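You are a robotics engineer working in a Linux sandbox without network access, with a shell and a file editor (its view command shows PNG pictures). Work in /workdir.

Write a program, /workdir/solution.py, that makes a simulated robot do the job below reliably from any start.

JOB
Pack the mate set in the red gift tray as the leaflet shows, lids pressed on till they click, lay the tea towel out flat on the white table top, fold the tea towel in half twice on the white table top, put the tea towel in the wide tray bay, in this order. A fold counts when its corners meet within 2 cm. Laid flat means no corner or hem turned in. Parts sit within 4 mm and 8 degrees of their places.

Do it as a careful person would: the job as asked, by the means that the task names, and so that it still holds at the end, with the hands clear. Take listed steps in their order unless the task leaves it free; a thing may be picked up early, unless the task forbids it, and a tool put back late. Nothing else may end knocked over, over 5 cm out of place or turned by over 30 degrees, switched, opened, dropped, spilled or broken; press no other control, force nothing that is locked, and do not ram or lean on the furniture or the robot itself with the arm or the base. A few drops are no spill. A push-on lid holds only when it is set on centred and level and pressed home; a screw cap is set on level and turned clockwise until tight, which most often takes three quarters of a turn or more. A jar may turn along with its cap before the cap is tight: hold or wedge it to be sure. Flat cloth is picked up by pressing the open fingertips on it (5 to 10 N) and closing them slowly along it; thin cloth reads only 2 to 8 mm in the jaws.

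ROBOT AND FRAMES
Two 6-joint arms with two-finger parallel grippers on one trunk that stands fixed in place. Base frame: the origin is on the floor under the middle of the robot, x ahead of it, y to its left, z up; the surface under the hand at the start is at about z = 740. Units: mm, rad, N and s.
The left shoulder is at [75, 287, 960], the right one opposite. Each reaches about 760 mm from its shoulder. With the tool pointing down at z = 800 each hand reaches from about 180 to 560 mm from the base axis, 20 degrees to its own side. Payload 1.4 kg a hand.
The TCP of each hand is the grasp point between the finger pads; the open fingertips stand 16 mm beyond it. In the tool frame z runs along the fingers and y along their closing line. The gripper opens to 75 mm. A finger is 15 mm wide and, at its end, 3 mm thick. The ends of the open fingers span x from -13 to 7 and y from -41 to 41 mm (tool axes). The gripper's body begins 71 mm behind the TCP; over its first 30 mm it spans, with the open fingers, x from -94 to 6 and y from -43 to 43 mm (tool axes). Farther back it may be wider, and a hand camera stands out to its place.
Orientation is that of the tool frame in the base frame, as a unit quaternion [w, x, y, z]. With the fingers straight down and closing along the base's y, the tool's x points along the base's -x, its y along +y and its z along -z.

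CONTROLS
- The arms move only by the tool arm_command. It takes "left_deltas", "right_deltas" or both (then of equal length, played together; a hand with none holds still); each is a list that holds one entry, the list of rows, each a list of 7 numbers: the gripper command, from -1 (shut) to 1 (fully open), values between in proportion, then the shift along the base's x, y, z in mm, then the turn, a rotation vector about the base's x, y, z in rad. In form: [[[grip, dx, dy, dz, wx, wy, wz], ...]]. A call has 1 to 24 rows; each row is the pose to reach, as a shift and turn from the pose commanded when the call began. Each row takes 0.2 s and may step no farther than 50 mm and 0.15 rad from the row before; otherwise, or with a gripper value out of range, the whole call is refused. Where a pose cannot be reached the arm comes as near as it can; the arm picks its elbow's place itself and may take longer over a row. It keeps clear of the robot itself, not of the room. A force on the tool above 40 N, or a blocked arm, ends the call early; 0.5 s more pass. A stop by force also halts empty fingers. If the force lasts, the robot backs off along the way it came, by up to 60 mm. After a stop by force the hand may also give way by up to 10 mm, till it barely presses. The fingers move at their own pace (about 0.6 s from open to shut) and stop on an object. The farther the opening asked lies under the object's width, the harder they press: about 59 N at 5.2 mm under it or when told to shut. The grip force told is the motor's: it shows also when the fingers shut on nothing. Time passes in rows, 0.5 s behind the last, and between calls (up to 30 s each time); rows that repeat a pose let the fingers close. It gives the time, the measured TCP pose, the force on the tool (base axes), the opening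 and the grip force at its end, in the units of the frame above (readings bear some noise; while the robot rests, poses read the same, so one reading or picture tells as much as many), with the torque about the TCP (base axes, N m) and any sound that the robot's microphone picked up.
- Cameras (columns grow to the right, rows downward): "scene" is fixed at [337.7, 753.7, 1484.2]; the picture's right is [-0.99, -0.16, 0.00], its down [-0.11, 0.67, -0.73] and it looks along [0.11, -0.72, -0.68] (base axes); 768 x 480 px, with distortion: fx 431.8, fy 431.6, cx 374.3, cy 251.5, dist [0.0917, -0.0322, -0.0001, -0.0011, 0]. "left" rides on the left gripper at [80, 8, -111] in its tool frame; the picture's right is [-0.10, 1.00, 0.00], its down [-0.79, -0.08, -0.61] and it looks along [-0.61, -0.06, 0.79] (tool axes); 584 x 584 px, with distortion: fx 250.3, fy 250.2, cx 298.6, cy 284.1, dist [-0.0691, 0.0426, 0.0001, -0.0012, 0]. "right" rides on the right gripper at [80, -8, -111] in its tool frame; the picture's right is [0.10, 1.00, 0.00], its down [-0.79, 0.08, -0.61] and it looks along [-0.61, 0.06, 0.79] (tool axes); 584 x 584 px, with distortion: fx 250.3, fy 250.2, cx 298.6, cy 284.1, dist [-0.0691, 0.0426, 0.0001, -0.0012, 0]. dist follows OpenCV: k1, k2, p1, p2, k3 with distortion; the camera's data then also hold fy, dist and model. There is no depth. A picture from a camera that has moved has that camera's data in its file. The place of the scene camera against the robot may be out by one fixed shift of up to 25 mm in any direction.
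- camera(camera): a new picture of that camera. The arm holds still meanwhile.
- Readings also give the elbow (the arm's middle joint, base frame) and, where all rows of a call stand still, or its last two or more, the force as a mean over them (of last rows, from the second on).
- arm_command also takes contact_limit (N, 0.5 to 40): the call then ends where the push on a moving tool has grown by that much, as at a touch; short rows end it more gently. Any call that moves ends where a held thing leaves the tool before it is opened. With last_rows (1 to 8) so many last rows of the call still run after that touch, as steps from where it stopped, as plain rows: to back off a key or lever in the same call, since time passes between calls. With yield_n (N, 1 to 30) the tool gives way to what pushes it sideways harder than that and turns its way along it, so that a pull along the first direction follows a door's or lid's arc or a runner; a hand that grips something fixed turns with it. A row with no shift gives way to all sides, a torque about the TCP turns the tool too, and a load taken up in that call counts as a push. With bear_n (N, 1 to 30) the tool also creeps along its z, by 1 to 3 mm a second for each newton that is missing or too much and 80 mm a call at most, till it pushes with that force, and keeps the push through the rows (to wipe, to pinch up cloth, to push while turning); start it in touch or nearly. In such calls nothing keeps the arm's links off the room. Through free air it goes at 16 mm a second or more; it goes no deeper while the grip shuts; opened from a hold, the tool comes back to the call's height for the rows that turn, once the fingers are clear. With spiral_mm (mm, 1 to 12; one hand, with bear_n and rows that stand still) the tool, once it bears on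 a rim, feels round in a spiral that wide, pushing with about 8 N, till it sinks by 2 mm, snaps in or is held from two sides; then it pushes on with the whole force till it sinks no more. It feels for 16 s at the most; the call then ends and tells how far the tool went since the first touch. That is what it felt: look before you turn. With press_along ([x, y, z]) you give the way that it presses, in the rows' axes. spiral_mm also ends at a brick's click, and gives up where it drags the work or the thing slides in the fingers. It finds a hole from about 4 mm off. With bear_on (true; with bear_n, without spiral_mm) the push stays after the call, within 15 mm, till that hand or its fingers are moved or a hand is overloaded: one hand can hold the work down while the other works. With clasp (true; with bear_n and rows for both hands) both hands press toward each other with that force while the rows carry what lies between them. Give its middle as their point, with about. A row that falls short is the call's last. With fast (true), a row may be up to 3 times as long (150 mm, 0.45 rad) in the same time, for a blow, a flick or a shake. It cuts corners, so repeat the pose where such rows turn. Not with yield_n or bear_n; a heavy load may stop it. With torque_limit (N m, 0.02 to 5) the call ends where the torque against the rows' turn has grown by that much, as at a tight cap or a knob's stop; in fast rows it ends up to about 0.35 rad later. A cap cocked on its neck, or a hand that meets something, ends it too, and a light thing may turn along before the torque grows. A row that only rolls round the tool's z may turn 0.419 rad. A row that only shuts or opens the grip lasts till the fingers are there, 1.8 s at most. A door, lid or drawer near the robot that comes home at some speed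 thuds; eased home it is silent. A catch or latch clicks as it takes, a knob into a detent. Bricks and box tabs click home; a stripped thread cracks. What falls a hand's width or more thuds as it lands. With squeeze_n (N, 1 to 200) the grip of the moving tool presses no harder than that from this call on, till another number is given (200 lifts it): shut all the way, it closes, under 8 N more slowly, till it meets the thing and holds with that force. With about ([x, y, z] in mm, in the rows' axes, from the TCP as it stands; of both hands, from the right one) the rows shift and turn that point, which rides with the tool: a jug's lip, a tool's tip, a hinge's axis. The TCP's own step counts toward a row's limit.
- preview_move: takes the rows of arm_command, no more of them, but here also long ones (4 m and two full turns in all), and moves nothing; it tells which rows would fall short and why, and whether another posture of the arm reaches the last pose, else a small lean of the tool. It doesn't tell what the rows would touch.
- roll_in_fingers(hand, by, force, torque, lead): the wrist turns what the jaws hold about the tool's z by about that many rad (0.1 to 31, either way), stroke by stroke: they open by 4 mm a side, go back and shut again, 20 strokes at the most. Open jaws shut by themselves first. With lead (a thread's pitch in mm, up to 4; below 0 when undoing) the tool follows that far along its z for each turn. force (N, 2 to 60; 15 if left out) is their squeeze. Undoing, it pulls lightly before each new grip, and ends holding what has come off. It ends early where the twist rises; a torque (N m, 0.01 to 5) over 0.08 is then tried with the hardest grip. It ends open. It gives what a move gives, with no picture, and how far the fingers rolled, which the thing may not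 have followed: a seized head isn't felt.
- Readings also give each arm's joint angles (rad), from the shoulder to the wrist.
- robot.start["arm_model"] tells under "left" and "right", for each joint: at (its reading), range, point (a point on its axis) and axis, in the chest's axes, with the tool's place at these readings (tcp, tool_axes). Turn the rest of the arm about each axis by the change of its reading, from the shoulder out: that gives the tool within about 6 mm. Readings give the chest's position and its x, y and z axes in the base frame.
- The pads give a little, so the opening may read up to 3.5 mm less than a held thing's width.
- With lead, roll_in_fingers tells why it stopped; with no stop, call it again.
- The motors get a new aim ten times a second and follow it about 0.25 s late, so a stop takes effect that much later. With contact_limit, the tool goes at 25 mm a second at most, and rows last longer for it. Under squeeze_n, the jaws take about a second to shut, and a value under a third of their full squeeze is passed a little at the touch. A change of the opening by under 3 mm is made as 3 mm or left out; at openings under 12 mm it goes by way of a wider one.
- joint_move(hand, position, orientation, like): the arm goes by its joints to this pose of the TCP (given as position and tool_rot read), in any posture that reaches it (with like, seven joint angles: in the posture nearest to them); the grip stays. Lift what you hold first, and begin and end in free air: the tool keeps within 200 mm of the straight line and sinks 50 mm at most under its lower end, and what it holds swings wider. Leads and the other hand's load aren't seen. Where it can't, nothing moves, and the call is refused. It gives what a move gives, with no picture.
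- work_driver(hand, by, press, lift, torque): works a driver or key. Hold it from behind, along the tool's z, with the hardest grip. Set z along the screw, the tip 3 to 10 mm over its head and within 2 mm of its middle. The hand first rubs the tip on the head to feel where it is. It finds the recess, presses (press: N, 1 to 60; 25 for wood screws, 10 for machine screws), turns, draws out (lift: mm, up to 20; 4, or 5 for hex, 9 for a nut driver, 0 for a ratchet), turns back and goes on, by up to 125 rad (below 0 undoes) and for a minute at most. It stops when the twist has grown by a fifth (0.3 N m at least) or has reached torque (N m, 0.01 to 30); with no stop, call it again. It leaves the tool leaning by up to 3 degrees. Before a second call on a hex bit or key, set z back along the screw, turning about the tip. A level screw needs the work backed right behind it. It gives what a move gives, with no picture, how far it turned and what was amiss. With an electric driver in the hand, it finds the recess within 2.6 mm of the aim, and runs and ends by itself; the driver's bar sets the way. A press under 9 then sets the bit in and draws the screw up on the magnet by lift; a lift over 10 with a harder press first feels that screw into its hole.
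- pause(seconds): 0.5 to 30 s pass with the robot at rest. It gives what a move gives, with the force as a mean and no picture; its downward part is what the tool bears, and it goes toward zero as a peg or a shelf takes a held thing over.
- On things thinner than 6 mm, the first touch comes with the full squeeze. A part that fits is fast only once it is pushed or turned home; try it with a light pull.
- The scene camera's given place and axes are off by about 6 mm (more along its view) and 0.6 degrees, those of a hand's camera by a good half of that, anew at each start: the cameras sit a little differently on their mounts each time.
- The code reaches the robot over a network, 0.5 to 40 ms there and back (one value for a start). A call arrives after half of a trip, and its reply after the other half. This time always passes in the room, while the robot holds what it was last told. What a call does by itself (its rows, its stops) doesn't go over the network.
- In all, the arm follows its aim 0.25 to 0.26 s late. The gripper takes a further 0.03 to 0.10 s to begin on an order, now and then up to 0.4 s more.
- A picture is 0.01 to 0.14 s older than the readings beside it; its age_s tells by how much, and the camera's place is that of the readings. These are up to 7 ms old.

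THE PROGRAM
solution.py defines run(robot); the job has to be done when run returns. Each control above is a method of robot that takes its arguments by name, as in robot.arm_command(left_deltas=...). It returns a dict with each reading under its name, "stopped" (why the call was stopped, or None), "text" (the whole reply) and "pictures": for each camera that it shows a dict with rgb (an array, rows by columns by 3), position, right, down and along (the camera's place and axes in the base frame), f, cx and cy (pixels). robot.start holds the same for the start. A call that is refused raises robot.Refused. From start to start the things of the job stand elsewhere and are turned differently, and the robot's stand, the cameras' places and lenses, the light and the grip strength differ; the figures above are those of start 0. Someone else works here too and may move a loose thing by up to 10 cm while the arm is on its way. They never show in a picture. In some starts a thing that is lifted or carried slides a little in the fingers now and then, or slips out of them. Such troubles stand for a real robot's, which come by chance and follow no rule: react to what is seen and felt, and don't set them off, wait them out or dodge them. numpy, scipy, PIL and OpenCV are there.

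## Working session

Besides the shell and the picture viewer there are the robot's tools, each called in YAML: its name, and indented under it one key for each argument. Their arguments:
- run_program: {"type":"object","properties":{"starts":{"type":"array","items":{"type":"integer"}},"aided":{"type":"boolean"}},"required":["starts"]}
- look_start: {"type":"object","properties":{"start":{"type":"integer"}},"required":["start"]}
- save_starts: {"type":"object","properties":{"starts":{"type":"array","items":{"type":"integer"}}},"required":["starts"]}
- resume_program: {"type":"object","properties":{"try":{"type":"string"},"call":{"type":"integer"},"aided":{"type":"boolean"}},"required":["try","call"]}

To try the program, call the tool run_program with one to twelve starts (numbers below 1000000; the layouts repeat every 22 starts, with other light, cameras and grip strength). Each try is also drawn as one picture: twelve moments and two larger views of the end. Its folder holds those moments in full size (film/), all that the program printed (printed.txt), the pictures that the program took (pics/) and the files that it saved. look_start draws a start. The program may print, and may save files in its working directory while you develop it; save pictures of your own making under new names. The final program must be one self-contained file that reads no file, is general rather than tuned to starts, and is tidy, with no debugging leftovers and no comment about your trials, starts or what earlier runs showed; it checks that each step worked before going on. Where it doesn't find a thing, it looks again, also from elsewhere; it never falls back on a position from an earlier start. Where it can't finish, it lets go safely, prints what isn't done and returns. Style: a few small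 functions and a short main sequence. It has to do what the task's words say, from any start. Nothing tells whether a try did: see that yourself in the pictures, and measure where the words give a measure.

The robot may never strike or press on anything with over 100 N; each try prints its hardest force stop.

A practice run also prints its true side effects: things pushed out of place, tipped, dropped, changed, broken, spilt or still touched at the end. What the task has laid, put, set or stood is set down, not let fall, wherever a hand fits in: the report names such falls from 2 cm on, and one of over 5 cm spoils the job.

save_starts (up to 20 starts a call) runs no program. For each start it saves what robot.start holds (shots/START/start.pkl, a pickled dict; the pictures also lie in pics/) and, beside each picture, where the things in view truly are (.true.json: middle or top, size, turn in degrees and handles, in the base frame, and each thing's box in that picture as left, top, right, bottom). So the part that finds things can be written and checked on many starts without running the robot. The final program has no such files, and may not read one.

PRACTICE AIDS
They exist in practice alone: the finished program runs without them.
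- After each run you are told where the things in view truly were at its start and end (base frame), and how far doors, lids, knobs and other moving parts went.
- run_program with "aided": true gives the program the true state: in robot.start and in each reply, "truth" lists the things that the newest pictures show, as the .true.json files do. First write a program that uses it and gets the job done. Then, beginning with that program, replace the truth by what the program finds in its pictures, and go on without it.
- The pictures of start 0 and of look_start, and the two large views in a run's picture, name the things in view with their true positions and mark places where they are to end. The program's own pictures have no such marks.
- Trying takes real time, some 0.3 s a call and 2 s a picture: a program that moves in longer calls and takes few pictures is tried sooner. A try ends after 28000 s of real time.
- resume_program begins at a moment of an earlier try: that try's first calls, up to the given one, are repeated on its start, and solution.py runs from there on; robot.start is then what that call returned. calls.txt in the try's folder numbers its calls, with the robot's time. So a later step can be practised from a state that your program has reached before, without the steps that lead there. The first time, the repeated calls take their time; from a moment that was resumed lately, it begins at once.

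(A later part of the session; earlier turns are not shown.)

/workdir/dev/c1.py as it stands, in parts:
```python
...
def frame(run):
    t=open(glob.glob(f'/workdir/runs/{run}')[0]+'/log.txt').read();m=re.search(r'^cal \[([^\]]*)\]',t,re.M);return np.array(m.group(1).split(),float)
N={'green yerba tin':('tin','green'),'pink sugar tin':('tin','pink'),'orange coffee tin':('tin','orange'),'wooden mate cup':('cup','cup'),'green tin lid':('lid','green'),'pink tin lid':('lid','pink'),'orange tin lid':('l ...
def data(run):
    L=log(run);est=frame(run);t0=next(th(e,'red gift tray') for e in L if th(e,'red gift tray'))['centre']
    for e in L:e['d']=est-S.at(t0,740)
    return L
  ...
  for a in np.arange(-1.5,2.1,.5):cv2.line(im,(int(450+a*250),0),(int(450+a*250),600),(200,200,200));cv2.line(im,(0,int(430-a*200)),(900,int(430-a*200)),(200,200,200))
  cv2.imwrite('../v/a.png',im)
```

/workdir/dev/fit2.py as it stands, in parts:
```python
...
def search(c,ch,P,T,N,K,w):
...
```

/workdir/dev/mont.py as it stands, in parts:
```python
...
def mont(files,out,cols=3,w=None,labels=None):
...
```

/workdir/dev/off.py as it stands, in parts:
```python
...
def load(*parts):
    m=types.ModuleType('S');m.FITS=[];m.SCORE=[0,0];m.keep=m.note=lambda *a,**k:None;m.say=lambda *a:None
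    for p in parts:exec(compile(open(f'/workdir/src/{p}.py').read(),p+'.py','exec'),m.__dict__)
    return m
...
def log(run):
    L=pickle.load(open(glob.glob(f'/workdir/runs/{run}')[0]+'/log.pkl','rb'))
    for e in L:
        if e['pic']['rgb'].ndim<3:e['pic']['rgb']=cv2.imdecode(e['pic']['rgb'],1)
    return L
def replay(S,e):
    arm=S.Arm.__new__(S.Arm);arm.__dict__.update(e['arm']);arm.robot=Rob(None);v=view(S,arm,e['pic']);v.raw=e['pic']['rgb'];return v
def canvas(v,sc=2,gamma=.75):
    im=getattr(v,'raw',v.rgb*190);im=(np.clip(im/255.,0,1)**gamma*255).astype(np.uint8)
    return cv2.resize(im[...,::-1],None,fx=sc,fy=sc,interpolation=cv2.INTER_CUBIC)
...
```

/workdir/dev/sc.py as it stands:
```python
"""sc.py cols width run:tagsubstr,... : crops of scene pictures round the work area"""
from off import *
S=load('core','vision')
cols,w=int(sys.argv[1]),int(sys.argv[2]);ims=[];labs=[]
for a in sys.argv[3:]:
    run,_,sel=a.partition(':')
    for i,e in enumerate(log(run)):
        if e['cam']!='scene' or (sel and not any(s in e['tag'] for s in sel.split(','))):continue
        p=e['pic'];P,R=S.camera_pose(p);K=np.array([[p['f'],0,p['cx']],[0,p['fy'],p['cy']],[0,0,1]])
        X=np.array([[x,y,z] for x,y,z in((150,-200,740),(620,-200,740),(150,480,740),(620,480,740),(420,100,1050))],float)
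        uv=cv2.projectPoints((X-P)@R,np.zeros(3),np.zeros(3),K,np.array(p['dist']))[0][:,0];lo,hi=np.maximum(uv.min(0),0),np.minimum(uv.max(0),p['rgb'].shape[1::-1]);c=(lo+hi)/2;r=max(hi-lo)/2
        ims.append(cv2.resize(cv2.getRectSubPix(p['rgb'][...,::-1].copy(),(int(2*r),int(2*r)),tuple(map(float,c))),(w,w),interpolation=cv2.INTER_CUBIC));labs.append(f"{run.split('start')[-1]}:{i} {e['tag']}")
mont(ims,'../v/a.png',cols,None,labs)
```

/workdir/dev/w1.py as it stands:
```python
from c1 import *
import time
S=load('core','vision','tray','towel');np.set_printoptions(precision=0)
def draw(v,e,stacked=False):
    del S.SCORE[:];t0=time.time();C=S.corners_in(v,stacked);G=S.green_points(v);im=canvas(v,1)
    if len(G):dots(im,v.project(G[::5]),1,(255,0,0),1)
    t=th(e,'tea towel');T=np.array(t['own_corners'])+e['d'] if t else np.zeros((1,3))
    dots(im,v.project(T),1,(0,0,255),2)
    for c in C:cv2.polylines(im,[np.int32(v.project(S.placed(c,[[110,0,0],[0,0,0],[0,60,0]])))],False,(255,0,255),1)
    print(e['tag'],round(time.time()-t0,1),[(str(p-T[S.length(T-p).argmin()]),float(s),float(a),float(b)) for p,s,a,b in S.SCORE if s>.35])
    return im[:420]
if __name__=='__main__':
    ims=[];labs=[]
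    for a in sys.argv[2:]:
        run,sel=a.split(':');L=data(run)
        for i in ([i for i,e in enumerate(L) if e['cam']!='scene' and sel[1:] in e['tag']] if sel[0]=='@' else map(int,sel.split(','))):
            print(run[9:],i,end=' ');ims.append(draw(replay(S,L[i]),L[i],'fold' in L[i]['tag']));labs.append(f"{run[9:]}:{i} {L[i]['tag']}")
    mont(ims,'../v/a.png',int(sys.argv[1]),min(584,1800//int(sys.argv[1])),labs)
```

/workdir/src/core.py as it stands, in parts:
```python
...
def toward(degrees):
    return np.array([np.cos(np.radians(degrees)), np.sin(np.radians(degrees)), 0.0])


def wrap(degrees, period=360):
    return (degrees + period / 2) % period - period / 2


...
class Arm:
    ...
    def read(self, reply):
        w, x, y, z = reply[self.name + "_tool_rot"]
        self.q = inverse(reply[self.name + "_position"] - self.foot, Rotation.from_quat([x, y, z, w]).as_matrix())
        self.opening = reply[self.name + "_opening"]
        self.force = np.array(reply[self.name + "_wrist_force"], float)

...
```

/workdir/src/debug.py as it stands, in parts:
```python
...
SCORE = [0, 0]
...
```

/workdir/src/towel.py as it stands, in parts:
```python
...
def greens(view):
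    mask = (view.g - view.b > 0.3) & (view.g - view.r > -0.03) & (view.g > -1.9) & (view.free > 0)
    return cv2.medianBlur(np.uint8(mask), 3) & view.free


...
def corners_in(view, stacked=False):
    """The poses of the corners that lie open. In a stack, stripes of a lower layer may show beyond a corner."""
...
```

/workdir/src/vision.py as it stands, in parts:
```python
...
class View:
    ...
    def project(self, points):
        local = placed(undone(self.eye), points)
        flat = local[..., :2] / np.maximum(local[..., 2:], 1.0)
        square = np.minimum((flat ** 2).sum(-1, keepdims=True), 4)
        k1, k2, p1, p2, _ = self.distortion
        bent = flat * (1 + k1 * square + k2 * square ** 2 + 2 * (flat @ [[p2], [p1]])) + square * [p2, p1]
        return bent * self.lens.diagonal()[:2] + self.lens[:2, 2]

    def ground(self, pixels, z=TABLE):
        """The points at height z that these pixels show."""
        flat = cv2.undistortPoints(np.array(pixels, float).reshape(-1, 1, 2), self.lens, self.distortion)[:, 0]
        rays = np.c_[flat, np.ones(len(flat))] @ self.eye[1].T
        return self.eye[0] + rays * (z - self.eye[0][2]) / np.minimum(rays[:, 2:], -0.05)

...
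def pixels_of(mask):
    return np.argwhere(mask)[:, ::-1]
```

run_program:
  starts: [0,1,2,3,4,5]
  aided: true

```text
start 0: the program ran to its end; ended at 171 s after 92 calls; force stops 0; side effects: mate towel is still touched; picture: runs/013_start0/film.png
truly, at the start (base frame, mm): green yerba tin middle [650.0, -295.0, 789.0], turned -90.0 degrees; pink sugar tin middle [650.0, -375.0, 789.0], turned -90.0 degrees; orange coffee tin middle [650.0, -215.0, 789.0], turned -90.0 degrees; wooden mate cup middle [675.0, -500.0, 785.0], turned 43.0 degrees; steel drinking straw middle [567.0, -509.0, 770.0], turned -90.0 degrees; green tin lid middle [568.0, -215.0, 754.0], turned -90.0 degrees; pink tin lid middle [568.0, -295.0, 754.0], turned -90.0 degrees; orange tin lid middle [568.0, -375.0, 754.0], turned -90.0 degrees; tea towel middle [382.0, 142.0, 766.0], its own corners [[357.0, 121.0, 741.0], [512.0, 183.0, 741.0], [450.0, 93.0, 749.0], [258.0, 61.0, 741.0]], 17% lying open; white table top top [570.0, -90.0, 740.0], turned -90.0 degrees; wide tray bay top [360.0, -301.0, 745.0], turned -90.0 degrees; red gift tray middle [360.0, -390.0, 757.0], turned -90.0 degrees; mate set board middle [610.0, -390.0, 758.0], turned -90.0 degrees
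truly, at the end (base frame, mm): green yerba tin middle [650.0, -295.0, 789.0], turned -90.0 degrees; pink sugar tin middle [650.0, -375.0, 789.0], turned -90.0 degrees; orange coffee tin middle [650.0, -215.0, 789.0], turned -90.0 degrees; wooden mate cup middle [675.0, -500.0, 785.0], turned 43.0 degrees; steel drinking straw middle [567.0, -509.0, 770.0], turned -90.0 degrees; green tin lid middle [568.0, -215.0, 754.0], turned -90.0 degrees; pink tin lid middle [568.0, -295.0, 754.0], turned -90.0 degrees; orange tin lid middle [568.0, -375.0, 754.0], turned -90.0 degrees; tea towel middle [283.0, 189.0, 746.0], its own corners [[488.0, 140.0, 741.0], [229.0, 457.0, 752.0], [429.0, 204.0, 741.0], [278.0, -65.0, 754.0]], 53% lying open; white table top top [570.0, -90.0, 740.0], turned -90.0 degrees; wide tray bay top [360.0, -301.0, 745.0], turned -90.0 degrees
, in leaned
    raise Trouble(f"the {self.name} hand cannot reach {np.round(point)}")
<run_path>.Trouble: the left hand cannot reach [255. 395. 892.]

start 1: the program ran to its end; ended at 48 s after 27 calls; force stops 0; side effects: mate towel is still touched; picture: runs/013_start1/film.png
truly, at the start (base frame, mm): green yerba tin middle [655.0, -244.0, 787.0], turned -5.0 degrees; pink sugar tin middle [600.0, -325.0, 789.0], turned -90.0 degrees; orange coffee tin middle [634.0, -424.0, 789.0], turned -105.0 degrees; wooden mate cup middle [594.0, -520.0, 785.0], turned 111.0 degrees; steel drinking straw middle [517.0, -459.0, 770.0], turned -90.0 degrees; green tin lid middle [518.0, -165.0, 754.0], turned -90.0 degrees; pink tin lid middle [518.0, -245.0, 754.0], turned -90.0 degrees; orange tin lid middle [518.0, -325.0, 754.0], turned -90.0 degrees; tea towel middle [335.0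, 210.0, 766.0], its own corners [[324.0, 186.0, 741.0], [463.0, 234.0, 741.0], [404.0, 150.0, 759.0], [213.0, 160.0, 741.0]], 16% lying open; white table top top [520.0, -40.0, 740.0], turned -90.0 degrees; wide tray bay top [310.0, -251.0, 745.0], turned -90.0 degrees; red gift tray middle [310.0, -340.0, 757.0], turned -90.0 degrees; mate set board middle [560.0, -340.0, 758.0], turned -90.0 degrees
truly, at the end (base frame, mm): green yerba tin middle [655.0, -244.0, 787.0], turned -5.0 degrees; pink sugar tin middle [600.0, -325.0, 789.0], turned -90.0 degrees; orange coffee tin middle [634.0, -424.0, 789.0], turned -105.0 degrees; wooden mate cup middle [594.0, -520.0, 785.0], turned 111.0 degrees; steel drinking straw middle [517.0, -459.0, 770.0], turned -90.0 degrees; green tin lid middle [518.0, -165.0, 754.0], turned -90.0 degrees; pink tin lid middle [518.0, -245.0, 754.0], turned -90.0 degrees; orange tin lid middle [518.0, -325.0, 754.0], turned -90.0 degrees; tea towel middle [334.0, 210.0, 761.0], its own corners [[324.0, 187.0, 741.0], [462.0, 233.0, 741.0], [404.0, 151.0, 741.0], [230.0, 168.0, 741.0]], 16% lying open; white table top top [520.0, -40.0, 740.0], turned -90.0 degrees; wide tray bay top [310.0, -251.0, 745.0], turned -90.0 degrees
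 in leaned
    raise Trouble(f"the {self.name} hand cannot reach {np.round(point)}")
<run_path>.Trouble: the right hand cannot reach [192. 179. 833.]

start 2: the program ran to its end; ended at 115 s after 63 calls; force stops 0; side effects: none; picture: runs/013_start2/film.png
truly, at the start (base frame, mm): green yerba tin middle [600.0, -245.0, 789.0], turned -90.0 degrees; pink sugar tin middle [617.0, -336.0, 789.0], turned -146.0 degrees; orange coffee tin middle [602.0, -134.0, 789.0], turned 124.0 degrees; wooden mate cup middle [633.0, -499.0, 785.0], turned -156.0 degrees; steel drinking straw middle [518.0, -459.0, 770.0], turned -90.0 degrees; green tin lid middle [518.0, -165.0, 754.0], turned -90.0 degrees; pink tin lid middle [518.0, -245.0, 754.0], turned -90.0 degrees; orange tin lid middle [518.0, -325.0, 754.0], turned -90.0 degrees; tea towel middle [377.0, 155.0, 764.0], its own corners [[360.0, 144.0, 741.0], [520.0, 132.0, 741.0], [421.0, 77.0, 741.0], [236.0, 141.0, 741.0]], 18% lying open; white table top top [520.0, -40.0, 740.0], turned -90.0 degrees; wide tray bay top [310.0, -251.0, 745.0], turned -90.0 degrees; red gift tray middle [310.0, -340.0, 757.0], turned -90.0 degrees; mate set board middle [560.0, -340.0, 758.0], turned -90.0 degrees; mate set leaflet middle [736.0, 167.0, 873.0], turned -82.0 degrees
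truly, at the end (base frame, mm): green yerba tin middle [600.0, -245.0, 789.0], turned -90.0 degrees; pink sugar tin middle [617.0, -336.0, 789.0], turned -146.0 degrees; orange coffee tin middle [602.0, -134.0, 789.0], turned 124.0 degrees; wooden mate cup middle [633.0, -499.0, 785.0], turned -156.0 degrees; steel drinking straw middle [518.0, -459.0, 770.0], turned -90.0 degrees; green tin lid middle [518.0, -165.0, 754.0], turned -90.0 degrees; pink tin lid middle [518.0, -245.0, 754.0], turned -90.0 degrees; orange tin lid middle [518.0, -325.0, 754.0], turned -90.0 degrees; tea towel middle [376.0, 153.0, 761.0], its own corners [[360.0, 144.0, 741.0], [524.0, 140.0, 741.0], [415.0, 64.0, 741.0], [231.0, 151.0, 741.0]], 18% lying open; white table top top [520.0, -40.0, 740.0], turned -90.0 degrees; wide tray bay top [310.0, -251.0, 745.0], turned -90.0 degrees; mate set leaflet middle [736.0, 167.0, 873.0], turned -82.0 degrees
 in leaned
    raise Trouble(f"the {self.name} hand cannot reach {np.round(point)}")
<run_path>.Trouble: the right hand cannot reach [240. 129. 776.]

start 3: the program ran to its end; ended at 113 s after 65 calls; force stops 0; side effects: mate towel is still touched; picture: runs/013_start3/film.png
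truly, at the start (base frame, mm): green yerba tin middle [656.0, -364.0, 787.0], turned 65.0 degrees; pink sugar tin middle [577.0, -576.0, 789.0], turned 74.0 degrees; orange coffee tin middle [618.0, -161.0, 787.0], turned 132.0 degrees; wooden mate cup middle [600.0, -465.0, 785.0], turned -90.0 degrees; steel drinking straw middle [517.0, -510.0, 770.0], turned -90.0 degrees; green tin lid middle [518.0, -215.0, 754.0], turned -90.0 degrees; pink tin lid middle [518.0, -295.0, 754.0], turned -90.0 degrees; orange tin lid middle [518.0, -375.0, 754.0], turned -90.0 degrees; tea towel middle [360.0, 95.0, 769.0], its own corners [[335.0, 73.0, 741.0], [496.0, 90.0, 741.0], [413.0, 27.0, 782.0], [222.0, 47.0, 741.0]], 17% lying open; white table top top [520.0, -90.0, 740.0], turned -90.0 degrees; wide tray bay top [310.0, -301.0, 745.0], turned -90.0 degrees; red gift tray middle [310.0, -390.0, 757.0], turned -90.0 degrees; mate set board middle [560.0, -390.0, 758.0], turned -90.0 degrees
truly, at the end (base frame, mm): green yerba tin middle [656.0, -364.0, 787.0], turned 65.0 degrees; pink sugar tin middle [577.0, -576.0, 789.0], turned 74.0 degrees; orange coffee tin middle [618.0, -161.0, 787.0], turned 132.0 degrees; wooden mate cup middle [600.0, -465.0, 785.0], turned -90.0 degrees; steel drinking straw middle [517.0, -510.0, 770.0], turned -90.0 degrees; green tin lid middle [518.0, -215.0, 754.0], turned -90.0 degrees; pink tin lid middle [518.0, -295.0, 754.0], turned -90.0 degrees; orange tin lid middle [518.0, -375.0, 754.0], turned -90.0 degrees; tea towel middle [381.0, -87.0, 762.0], its own corners [[511.0, -144.0, 745.0], [549.0, -12.0, 741.0], [401.0, -89.0, 746.0], [285.0, -246.0, 790.0]], 28% lying open; white table top top [520.0, -90.0,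 740.0], turned -90.0 degrees; wide tray bay top [310.0, -301.0, 745.0], turned -90.0 degrees; red gift tray middle [310.0, -390.0, 757.0], turned -90.0 degrees; mate set leaflet middle [782.0, -24.0, 873.0], turned -88.0 degrees; mate set board middle [560.0, -390.0, 758.0], turned -90.0 degrees
, in leaned
    raise Trouble(f"the {self.name} hand cannot reach {np.round(point)}")
<run_path>.Trouble: the left hand cannot reach [482.  14. 884.]

start 4: the program ran to its end; ended at 713 s after 364 calls; force stops 0; side effects: none; picture: runs/013_start4/film.png
truly, at the start (base frame, mm): green yerba tin middle [592.0, -232.0, 789.0], turned -16.0 degrees; pink sugar tin middle [566.0, -465.0, 789.0], turned 86.0 degrees; orange coffee tin middle [628.0, -91.0, 789.0], turned 49.0 degrees; wooden mate cup middle [636.0, -323.0, 785.0], turned -68.0 degrees; steel drinking straw middle [515.0, -420.0, 770.0], turned -90.0 degrees; green tin lid middle [516.0, -125.0, 754.0], turned -90.0 degrees; pink tin lid middle [516.0, -205.0, 754.0], turned -90.0 degrees; orange tin lid middle [516.0, -285.0, 754.0], turned -90.0 degrees; tea towel middle [365.0, 202.0, 764.0], its own corners [[334.0, 200.0, 741.0], [498.0, 203.0, 741.0], [412.0, 131.0, 741.0], [206.0, 194.0, 741.0]], 19% lying open; white table top top [520.0, 10.0, 740.0], turned -90.0 degrees; wide tray bay top [310.0, -201.0, 745.0], turned -90.0 degrees; red gift tray middle [310.0, -290.0, 757.0], turned -90.0 degrees; mate set board middle [558.0, -300.0, 758.0], turned -90.0 degrees; mate set leaflet middle [697.0, 200.0, 873.0], turned -76.0 degrees
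truly, at the end (base frame, mm): green yerba tin middle [592.0, -232.0, 789.0], turned -16.0 degrees; pink sugar tin middle [566.0, -465.0, 789.0], turned 86.0 degrees; orange coffee tin middle [628.0, -91.0, 789.0], turned 49.0 degrees; wooden mate cup middle [636.0, -323.0, 785.0], turned -68.0 degrees; steel drinking straw middle [515.0, -420.0, 770.0], turned -90.0 degrees; green tin lid middle [516.0, -125.0, 754.0], turned -90.0 degrees; pink tin lid middle [516.0, -205.0, 754.0], turned -90.0 degrees; orange tin lid middle [516.0, -285.0, 754.0], turned -90.0 degrees; tea towel middle [379.0, 195.0, 743.0], its own corners [[530.0, 48.0, 752.0], [514.0, 410.0, 741.0], [285.0, 425.0, 759.0], [233.0, -18.0, 770.0]], 78% lying open; white table top top [520.0, 10.0, 740.0], turned -90.0 degrees; wide tray bay top [310.0, -201.0, 745.0], turned -90.0 degrees; red gift tray middle [310.0, -290.0, 757.0], turned -90.0 degrees; mate set board middle [558.0, -300.0, 758.0], turned -90.0 degrees
 spread(b)
  File "solution.py", line 824, in spread
    raise Trouble("the towel does not lie flat")
<run_path>.Trouble: the towel does not lie flat

start 5: the program ran to its end; ended at 34 s after 21 calls; force stops 0; side effects: none; picture: runs/013_start5/film.png
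truly, at the start (base frame, mm): green yerba tin middle [632.0, -253.0, 789.0], turned -157.0 degrees; pink sugar tin middle [595.0, -361.0, 789.0], turned -1.0 degrees; orange coffee tin middle [600.0, -169.0, 789.0], turned -90.0 degrees; wooden mate cup middle [570.0, -456.0, 785.0], turned -109.0 degrees; steel drinking straw middle [516.0, -464.0, 770.0], turned -90.0 degrees; green tin lid middle [518.0, -169.0, 754.0], turned -90.0 degrees; pink tin lid middle [517.0, -249.0, 754.0], turned -90.0 degrees; orange tin lid middle [517.0, -329.0, 754.0], turned -90.0 degrees; tea towel middle [332.0, 164.0, 763.0], its own corners [[307.0, 150.0, 741.0], [471.0, 162.0, 741.0], [387.0, 92.0, 770.0], [204.0, 137.0, 741.0]], 18% lying open; white table top top [520.0, -40.0, 740.0], turned -90.0 degrees; wide tray bay top [310.0, -251.0, 745.0], turned -90.0 degrees; red gift tray middle [310.0, -340.0, 757.0], turned -90.0 degrees; mate set board middle [559.0, -344.0, 758.0], turned -90.0 degrees
truly, at the end (base frame, mm): green yerba tin middle [632.0, -253.0, 789.0], turned -157.0 degrees; pink sugar tin middle [595.0, -361.0, 789.0], turned -1.0 degrees; orange coffee tin middle [600.0, -169.0, 789.0], turned -90.0 degrees; wooden mate cup middle [570.0, -456.0, 785.0], turned -109.0 degrees; steel drinking straw middle [516.0, -464.0, 770.0], turned -90.0 degrees; green tin lid middle [518.0, -169.0, 754.0], turned -90.0 degrees; pink tin lid middle [517.0, -249.0, 754.0], turned -90.0 degrees; orange tin lid middle [517.0, -329.0, 754.0], turned -90.0 degrees; tea towel middle [332.0, 164.0, 763.0], its own corners [[307.0, 150.0, 741.0], [471.0, 162.0, 741.0], [387.0, 92.0, 770.0], [204.0, 137.0, 741.0]], 18% lying open; white table top top [520.0,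 -40.0, 740.0], turned -90.0 degrees; wide tray bay top [310.0, -251.0, 745.0], turned -90.0 degrees; red gift tray middle [310.0, -340.0, 757.0], turned -90.0 degrees; mate set board middle [559.0, -344.0, 758.0], turned -90.0 degrees
, line 649, in level_frame
    raise Trouble(f"the {arm.name} hand cannot reach the towel")
<run_path>.Trouble: the right hand cannot reach the towel
```

```bash
cd /workdir/runs; grep -A3 PREVIEW 013_start0/log.txt | cut -c1-420 | head -20; for s in 0 1 2 3 5; do echo == $s; grep -E "^(take_end|floor|corners|stretch|flat|    >>)" 013_start$s/log.txt | cut -c1-130 | tr '\n' ';' | sed 's/stretch//g; s/  */ /g'; echo; grep -A14 Traceback 013_start$s/log.txt | grep -oE "in [a-z_]+$" | tr '\n' ' '; echo; done; cd ../dev; python3 sc.py 7 256 013_start4 013_start0
```

```text
PREVIEW right -110 right hand would fall short: row 3, 4, 5, 6, 7 (row 3: the arm would meet the robot's body; short by 9.0 mm and 0.0 rad; no clear posture reaches the last pose from here)
PREVIEW left 350 left hand would fall short: row 3, 4, 5, 6, 7 (row 3: the arm would meet the robot's body; short by 15.0 mm and 0.0 rad; no clear posture reaches the last pose from here)
PREVIEW left 430 left hand would fall short: row 3, 4, 5, 6, 7 (row 3: the arm would meet the robot's body; short by 12.0 mm and 0.0 rad; no clear posture reaches the last pose from here; it does with the tool turned by [-0.175, -0.192, -0.017] rad about the base axes)
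  t33.0 r33 r n2 [ 350. -430.  980.] e [-0.1  0.4 -0.6] [ 0.4 -0.   0.1] F [ 1.7 -1.5  1. ] op 75.1  
  t35.3 r35 l n9 [ 275.  102. 1050.] e [-0.8  1.  -1.2] [0.4 0.5 0.1] F [-0.7  1.9 -1.5] op 75.1  
PIC 8 left T overview [[357, 121, 741], [512, 183, 741], [450, 93, 749], [258, 61, 741]] 0.17 822.0
== 0
corners [];take_end right False [263.8 82.9 742. ] 27 27;floor 3.5;take_end left False [494.7 166. 742. ] 48 48;floor -2.4; >> ['stopped in row 16 (left hand): the held thing left the tool; the commanded pose is now the measured one'];take_end left False [495.2 159.9 742. ] 44 44;floor -2.4; 290 289; 314 314; 338 339; 362 361; 386 386; 410 410; 434 432; 458 460; 482 480; 506 502; 530 523; 554 540;corners [array([469.6, 146.9, 741.7])];take_end right True [441.3 167.2 743. ] 132 -258;floor 3.2;take_end right True [453.8 167.8 745. ] 134 -266;floor 3.2;take_end right False [385.1 110.5 742. ] 134 -206;floor 3.1;
in run in main in spread in take_end in look_down in leaned 
== 1
corners [];take_end right False [193.9 172.1 742. ] 11 -19; >> ["right hand out of reach, approached as far as the arm can: row 5 (row 5: the arm would meet the robot's body; "];floor 5.1; >> ['stopped in row 16 (right hand): the held thing left the tool; the commanded pose is now the measured one'];
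in run in main in spread in take_end in release 
== 2
corners [];take_end right False [241.8 176. 742. ] 8 -22; >> ["right hand out of reach, approached as far as the arm can: row 6 (row 6: the arm would meet the robot's body; "];floor 4.7;take_end right False [238.9 146.4 742. ] -2 -12;floor 4.2; >> ['stopped in row 2 (right hand): the held thing left the tool; the commanded pose is now the measured one'];take_end left False [482.6 118.6 742. ] 8 8; >> ['left hand out of reach, approached as far as the arm can: row 3 (row 3: the arm would meet the other arm; shor'];floor 9.7; >> ['left hand out of reach, approached as far as the arm can: row 2 (row 2: the arm would meet the other arm; shor']; >> ['left hand out of reach, approached as far as the arm can: row 1 (row 1: the arm would meet the other arm; shor']; >> ['left hand out of reach, approached as far as the arm can: row 1 (row 1: the arm would meet the other arm; shor'];take_end left False [476.6 118.7 742. ] -3 -3; >> ['left hand out of reach, approached as far as the arm can: row 3 (row 3: the arm would meet the other arm; shor'];floor 7.5; >> ['left hand out of reach, approached as far as the arm can: row 1 (row 1: the arm would meet the other arm; shor'];take_end left False [474.3 124.7 742. ] -3 -3; >> ['the right forearm leant on something, up to 6 N']; >> ['left hand out of reach, approached as far as the arm can: row 4 (row 4: the arm would meet the other arm; shor'];floor 3.2;
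in run in main in spread in release in sweep 
== 3
corners [];take_end right False [222.3 90.1 742. ] 18 18;floor 2.6;take_end left False [467.1 82.3 742. ] 38 38; >> ['left hand out of reach, approached as far as the arm can: row 2 (row 2: the arm would meet the other arm; shor']; >> ['left hand out of reach, approached as far as the arm can: row 1 (row 1: the arm would meet the other arm; shor']; >> ['left hand out of reach, approached as far as the arm can: row 1 (row 1: the arm would meet the other arm; shor']; >> ['left hand out of reach, approached as far as the arm can: row 1 (row 1: the arm would meet the other arm; shor']; >> ['left hand out of reach, approached as far as the arm can: row 1 (row 1: the arm would meet the other arm; shor'];floor 122.1; >> ['left hand out of reach, approached as far as the arm can: row 2 (row 2: joint 4 at its end (1 is at the should']; >> ['left hand out of reach, approached as far as the arm can: row 1 (row 1: joint 4 at its end (1 is at the should']; 310 310;corners [];take_end right False [ 263.6 -118.3 742. ] 32 32;floor 0.5;take_end left False [483. 12.7 742. ] 50 50;floor -0.9;
in run in main in spread in lay_out in stretch in sweep 
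== 5
corners [array([401.5, 97.2, 741.8])];
in run in main in spread in take_end in level_frame 
```

View /workdir/v/a.png

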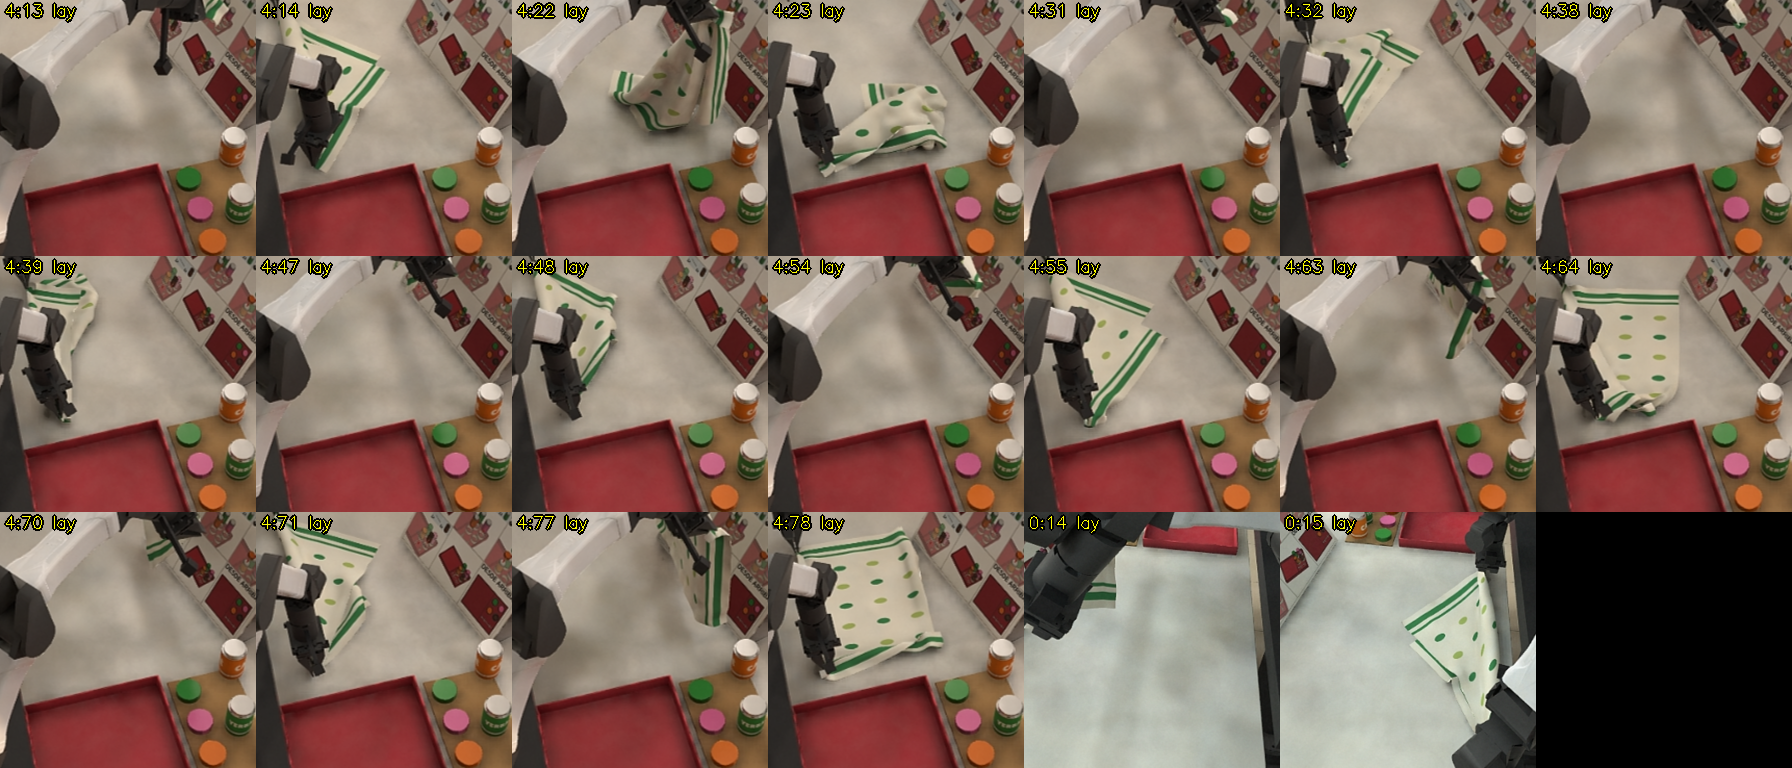

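```bash
cd /workdir/runs; for s in 4; do grep -E "^(take_end|floor|corners|flat|    >>)" 013_start$s/log.txt | cut -c1-110 | tr '\n' ';' | sed 's/array//g; s/  */ /g; s/take_end //g;s/corners/\ncorners/g'; echo; grep -B1 -E "^PIC.* lay" 013_start4/log.txt | head -0; grep "^stretch" 013_start4/log.txt | awk '{if($2<p)print last; p=$2; last=$0} END{print last}' | tr '\n' ';'; done; cd ../dev; python3 w1.py 5 013_start4:@overview 013_start0:16,17,18,19 013_start5:8 013_start1:8 > /dev/null
```

```text
corners [];right False [207. 183.9 742. ] 12 -28;floor 5.9;left False [466.1 194.1 742. ] 34 34;floor 2.9;
corners [];right False [249. 27.8 742. ] 89 89;floor 2.9;right False [241.9 32.6 742. ] 89 89;floor 2.9;right False [237.6 37.2 742. ] 88 88;floor 3.0;left False [236.2 536.6 742. ] 88 88;floor 3.9; >> ['stopped in row 3 (left hand): the held thing left the tool; the commanded pose is now the measured on;
corners [];right False [226.9 -2.9 742. ] 21 21;floor 2.7;right False [233.2 -0.4 742. ] 20 20;floor 2.7;left False [545.1 135.6 742. ] 20 20;floor 2.8;left False [532. 133.6 742. ] 22 22;floor 2.6;
corners [([431.3, 268.1, 742.1])];right False [208.4 82. 742. ] 54 74; >> ["right hand out of reach, approached as far as the arm can: row 10 (row 10: the arm would meet the rob;floor 4.0;left False [432.2 367.6 742. ] 52 52;floor 3.7;
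corners [];right False [255.8 -10.3 742. ] 75 75;floor 2.3; >> ['stopped in row 7 (right hand): the held thing left the tool; the commanded pose is now the measured o;left False [382.1 438.7 742. ] 74 74;floor 2.9;left False [392.7 430.9 742. ] 74 74;floor 2.7;left False [394. 425.8 742. ] 72 72;floor 2.8;
corners [];right False [251.5 78.4 742. ] 90 -270;floor 5.9;left False [237.2 535.9 742. ] 89 89;floor 4.0;
corners [([499.3, 199. , 741.9])];right True [473.2 222.2 742.3] 140 90;floor 4.1;right True [487.6 217.1 742.8] 139 79;floor 4.8;right False [416.8 150.4 742. ] 139 -191;floor 3.0;left False [225.2 490.4 742. ] 124 -236;floor 3.3;
corners [];right False [370.6 -16.5 742. ] 106 -254;floor 1.5;left False [241.7 425.3 742. ] 105 -255;floor 3.3;
corners [([490.4, 374.9, 742.9])];right False [243.4 28.5 742. ] 55 55;floor 2.5; >> ['stopped in row 8 (right hand): the held thing left the tool; the commanded pose is now the measured o;left True [461.4 353.1 747.3] 56 56;floor 2.3; >> ['stopped in row 4 (left hand): the held thing left the tool; the commanded pose is now the measured on;
stretch 560 544;stretch 566 569;stretch 420 407;stretch 459 449;stretch 552 548;stretch 547 536;stretch 462 450;stretch 554 547;stretch 437 418;
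```

View /workdir/v/a.png

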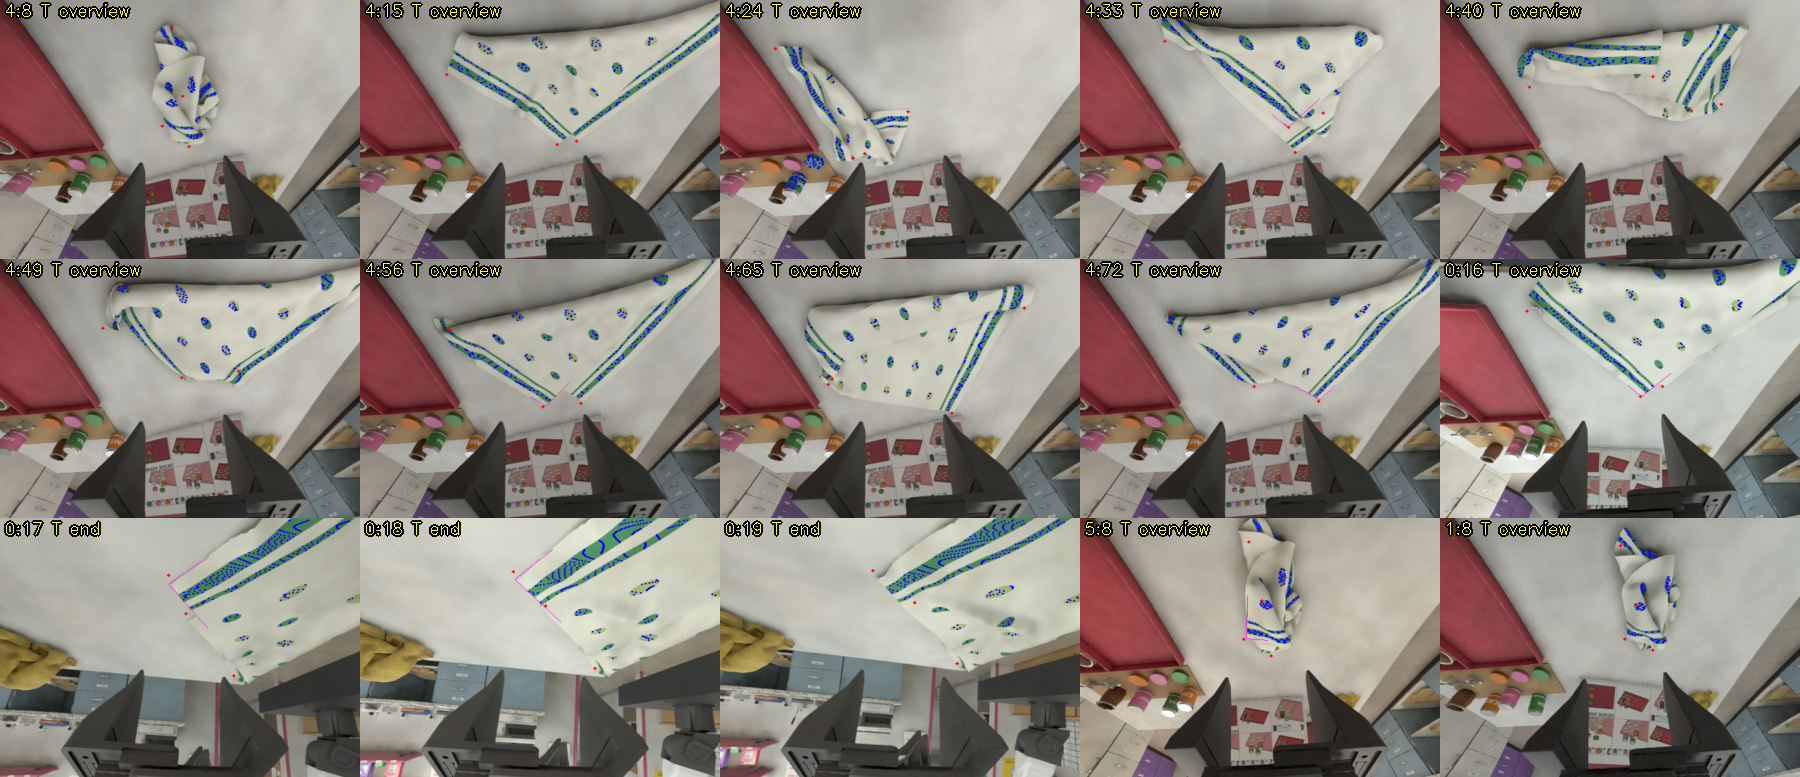

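```bash
cd /workdir/dev; cat > w2.py <<'E'
from c1 import *
import re
S=load('core','vision','tray','towel')
ims=[];labs=[]
for run in sys.argv[2:]:
    L=data(run);T=open(glob.glob(f'/workdir/runs/{run}')[0]+'/log.txt').read().split('\n')
    for k,l in enumerate(T):
        if l.startswith('PIC') and 'scene' not in l:pic=int(l.split()[1])
        m=re.match(r'take_end (\w+) (\w+) \[(.*)\] (\S+) (\S+)',l)
        if not m:continue
        p=np.array(m[3].split(),float);yaw=float(m[5]);v=replay(S,L[pic])
        j=next((j for j in range(k,len(T)) if T[j].startswith('floor')),None)
        if j is None:continue
        F=re.search(r'F \[(.*?)\]',next(x for x in T[j::-1] if ' F [' in x))[1].split()[-1];e=re.search(r'e \[.*?\] \[(.*?)\]',next(x for x in T[j::-1] if ' F [' in x))[1];op=re.search(r'op (\S+)',T[j+1])[1]
        a,b=S.toward(yaw),S.toward(yaw+90);st=np.arange(-70,70,.7);g=p-st[:,None,None]*a-st[None,:,None]*b;uv=v.project(g).astype(np.float32)
        im=cv2.remap(v.raw[...,::-1].copy(),uv[...,0],uv[...,1],cv2.INTER_CUBIC)
        for s in(1,-1):cv2.rectangle(im,(int(100+s*18/.7),89),(int(100+s*21/.7),111),(0,0,255) if float(op)<.7 else(255,0,0),-1)
        cv2.putText(im,f"roll {np.array(e.split(),float)@a:.1f} y{S.wrap(yaw):.0f}",(4,192),0,.5,(0,0,160),1)
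        ims.append(im);labs.append(f"{run[9:]}:{pic}{m[1][0]} F{F} op{op}")
mont(ims,'../v/a.png',int(sys.argv[1]),None,labs)
E
python3 w2.py 9 013_start{0,1,2,3,4}; grep -n "" ../runs/012_start0/calls.txt | sed -n 68,80p | cut -c1-120
```

```text
68:68 146.9 s arm_command
69:69 151.2 s arm_command
70:70 151.3 s camera
71:71 151.3 s camera
72:72 151.3 s camera
73:73 153.3 s arm_command
74:74 156.6 s arm_command
75:75 167.5 s arm_command
76:76 167.5 s camera
77:77 172.8 s arm_command
78:78 174.6 s arm_command
79:79 175.5 s arm_command
80:80 175.5 s camera
```

View /workdir/v/a.png

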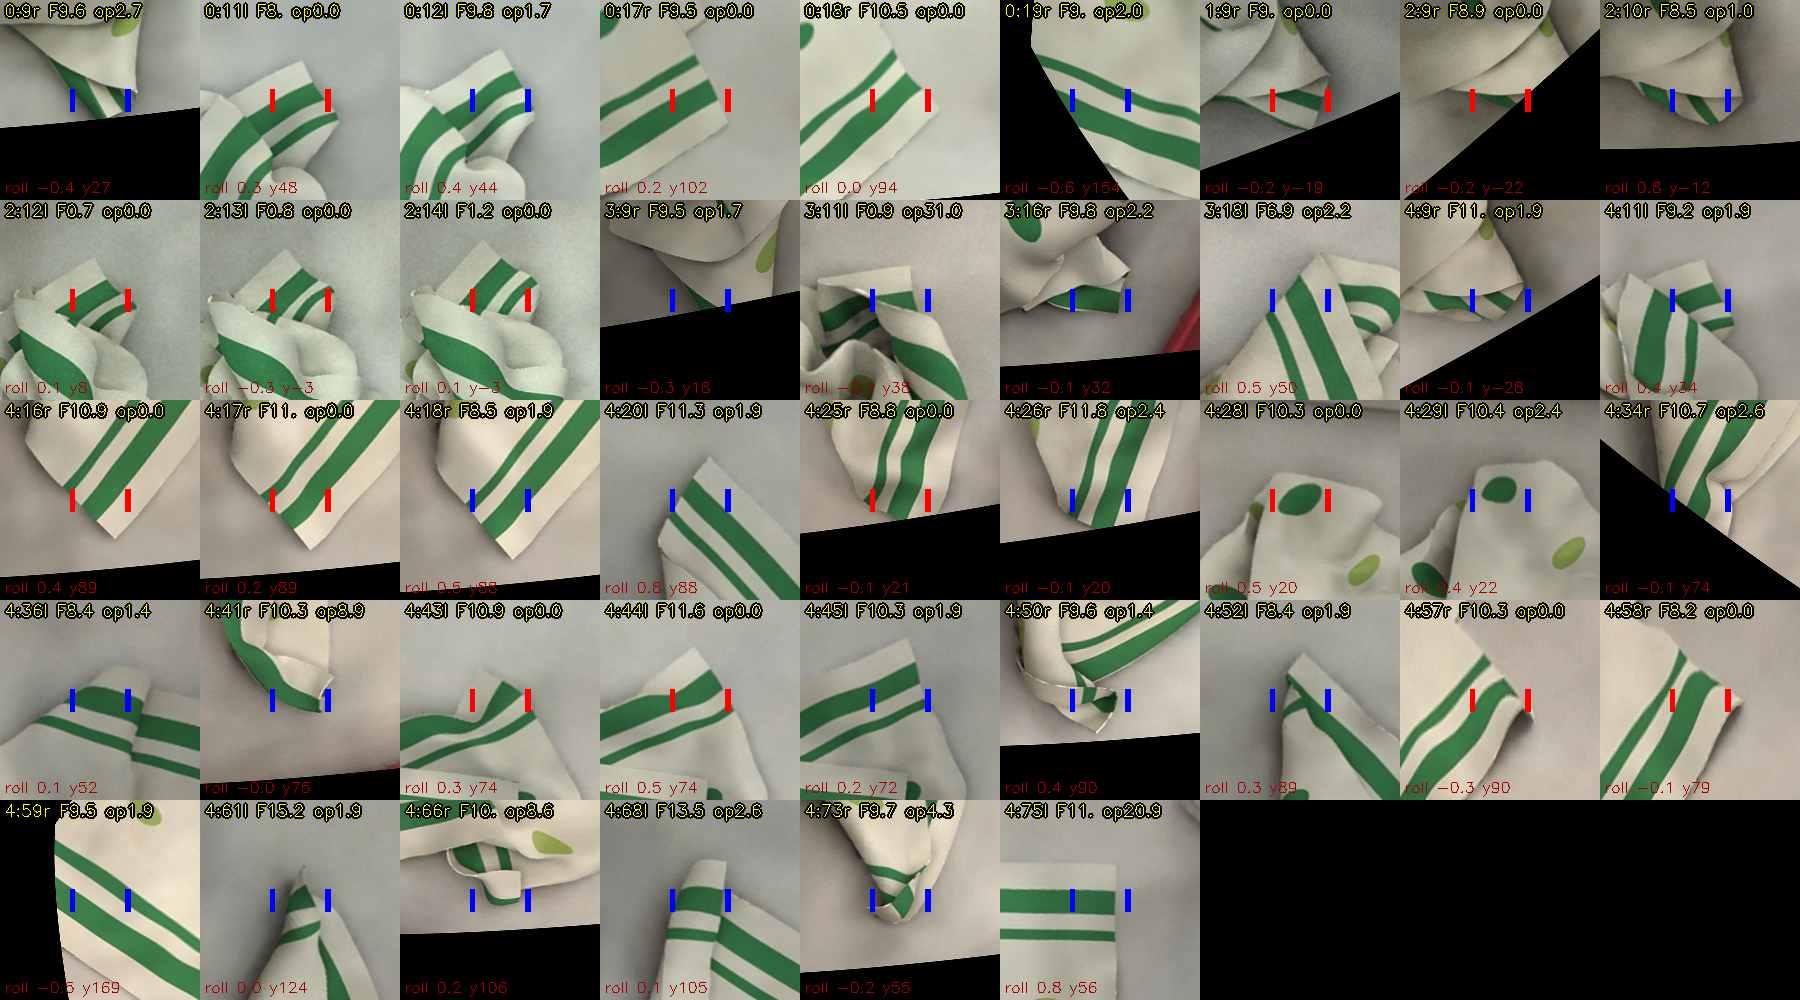

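```bash
cd /workdir/dev; cat > w3.py <<'E'
from c1 import *
S=load('core','vision','tray','towel');np.set_printoptions(precision=1)
L=data('013_start4');ims=[]
for i in(15,33,56,65,72):
    v=replay(S,L[i]);g=S.greens(v);n,lab=cv2.connectedComponents(g);o=[]
    for k in range(1,n):
        P=v.ground(S.pixels_of(lab==k),742)
        if 8<len(P)<400 and 380<P[:,0].mean()<600 and P[:,1].mean()>-50:w,V=np.linalg.eigh(np.cov(P[:,:2].T));o.append((len(P),*np.round(2*np.sqrt(w)).astype(int).tolist()))
    del S.SCORE[:];S.corners_in(v);print(i,o,'\n   ',[(str(p[:2]),float(a),float(b),float(c)) for p,a,b,c in S.SCORE if a>.4])
    im=canvas(v,3);im[cv2.resize(g,None,fx=3,fy=3,interpolation=0)>0,0]=255;ims.append(im[300:750,600:1200])
mont(ims,'../v/a.png',3)
E
python3 w3.py
```

```text
15 [] 
    [('[376.6 141.8]', 0.83, 1.0, 0.73), ('[422.  187.5]', 0.76, 1.0, 0.82), ('[359.1 126.1]', 0.69, 1.0, 0.73), ('[485.5 241.8]', 1.0, 1.0, 0.94), ('[412.9 176.4]', 0.9, 1.0, 0.73)]
33 [(73, 5, 13), (64, 6, 16), (218, 7, 47)] 
    [('[382.4 221.8]', 0.78, 1.0, 0.85), ('[318.  149.5]', 0.79, 1.0, 0.67), ('[431.3 268.1]', 0.67, 1.0, 0.97), ('[419.5 268.7]', 0.41, 0.375, 0.97)]
56 [(92, 7, 13), (35, 2, 24), (19, 2, 14), (14, 2, 13)] 
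    [('[321.4   1.4]', 0.41, 0.875, 0.73), ('[448.6 144.3]', 0.83, 1.0, 0.82), ('[381.   66.3]', 0.83, 1.0, 0.76), ('[499.3 199. ]', 1.0, 1.0, 1.0), ('[437.6 131. ]', 0.9, 1.0, 0.82)]
65 [(102, 7, 14), (103, 7, 16), (74, 6, 13), (90, 8, 14), (61, 6, 13), (74, 7, 14)] 
    [('[274.9 428.8]', 0.97, 1.0, 0.79), ('[372.8 406.8]', 0.9, 1.0, 0.76), ('[301.1 -23.3]', 0.59, 1.0, 0.85), ('[459.1 381.7]', 0.9, 1.0, 0.79), ('[444.8 386.3]', 0.9, 1.0, 0.79), ('[537.3 360.1]', 1.0, 1.0, 0.7)]
72 [(109, 8, 14)] 
    [('[425.4 420.4]', 0.9, 1.0, 0.76), ('[490.4 374.9]', 1.0, 1.0, 1.0)]
```

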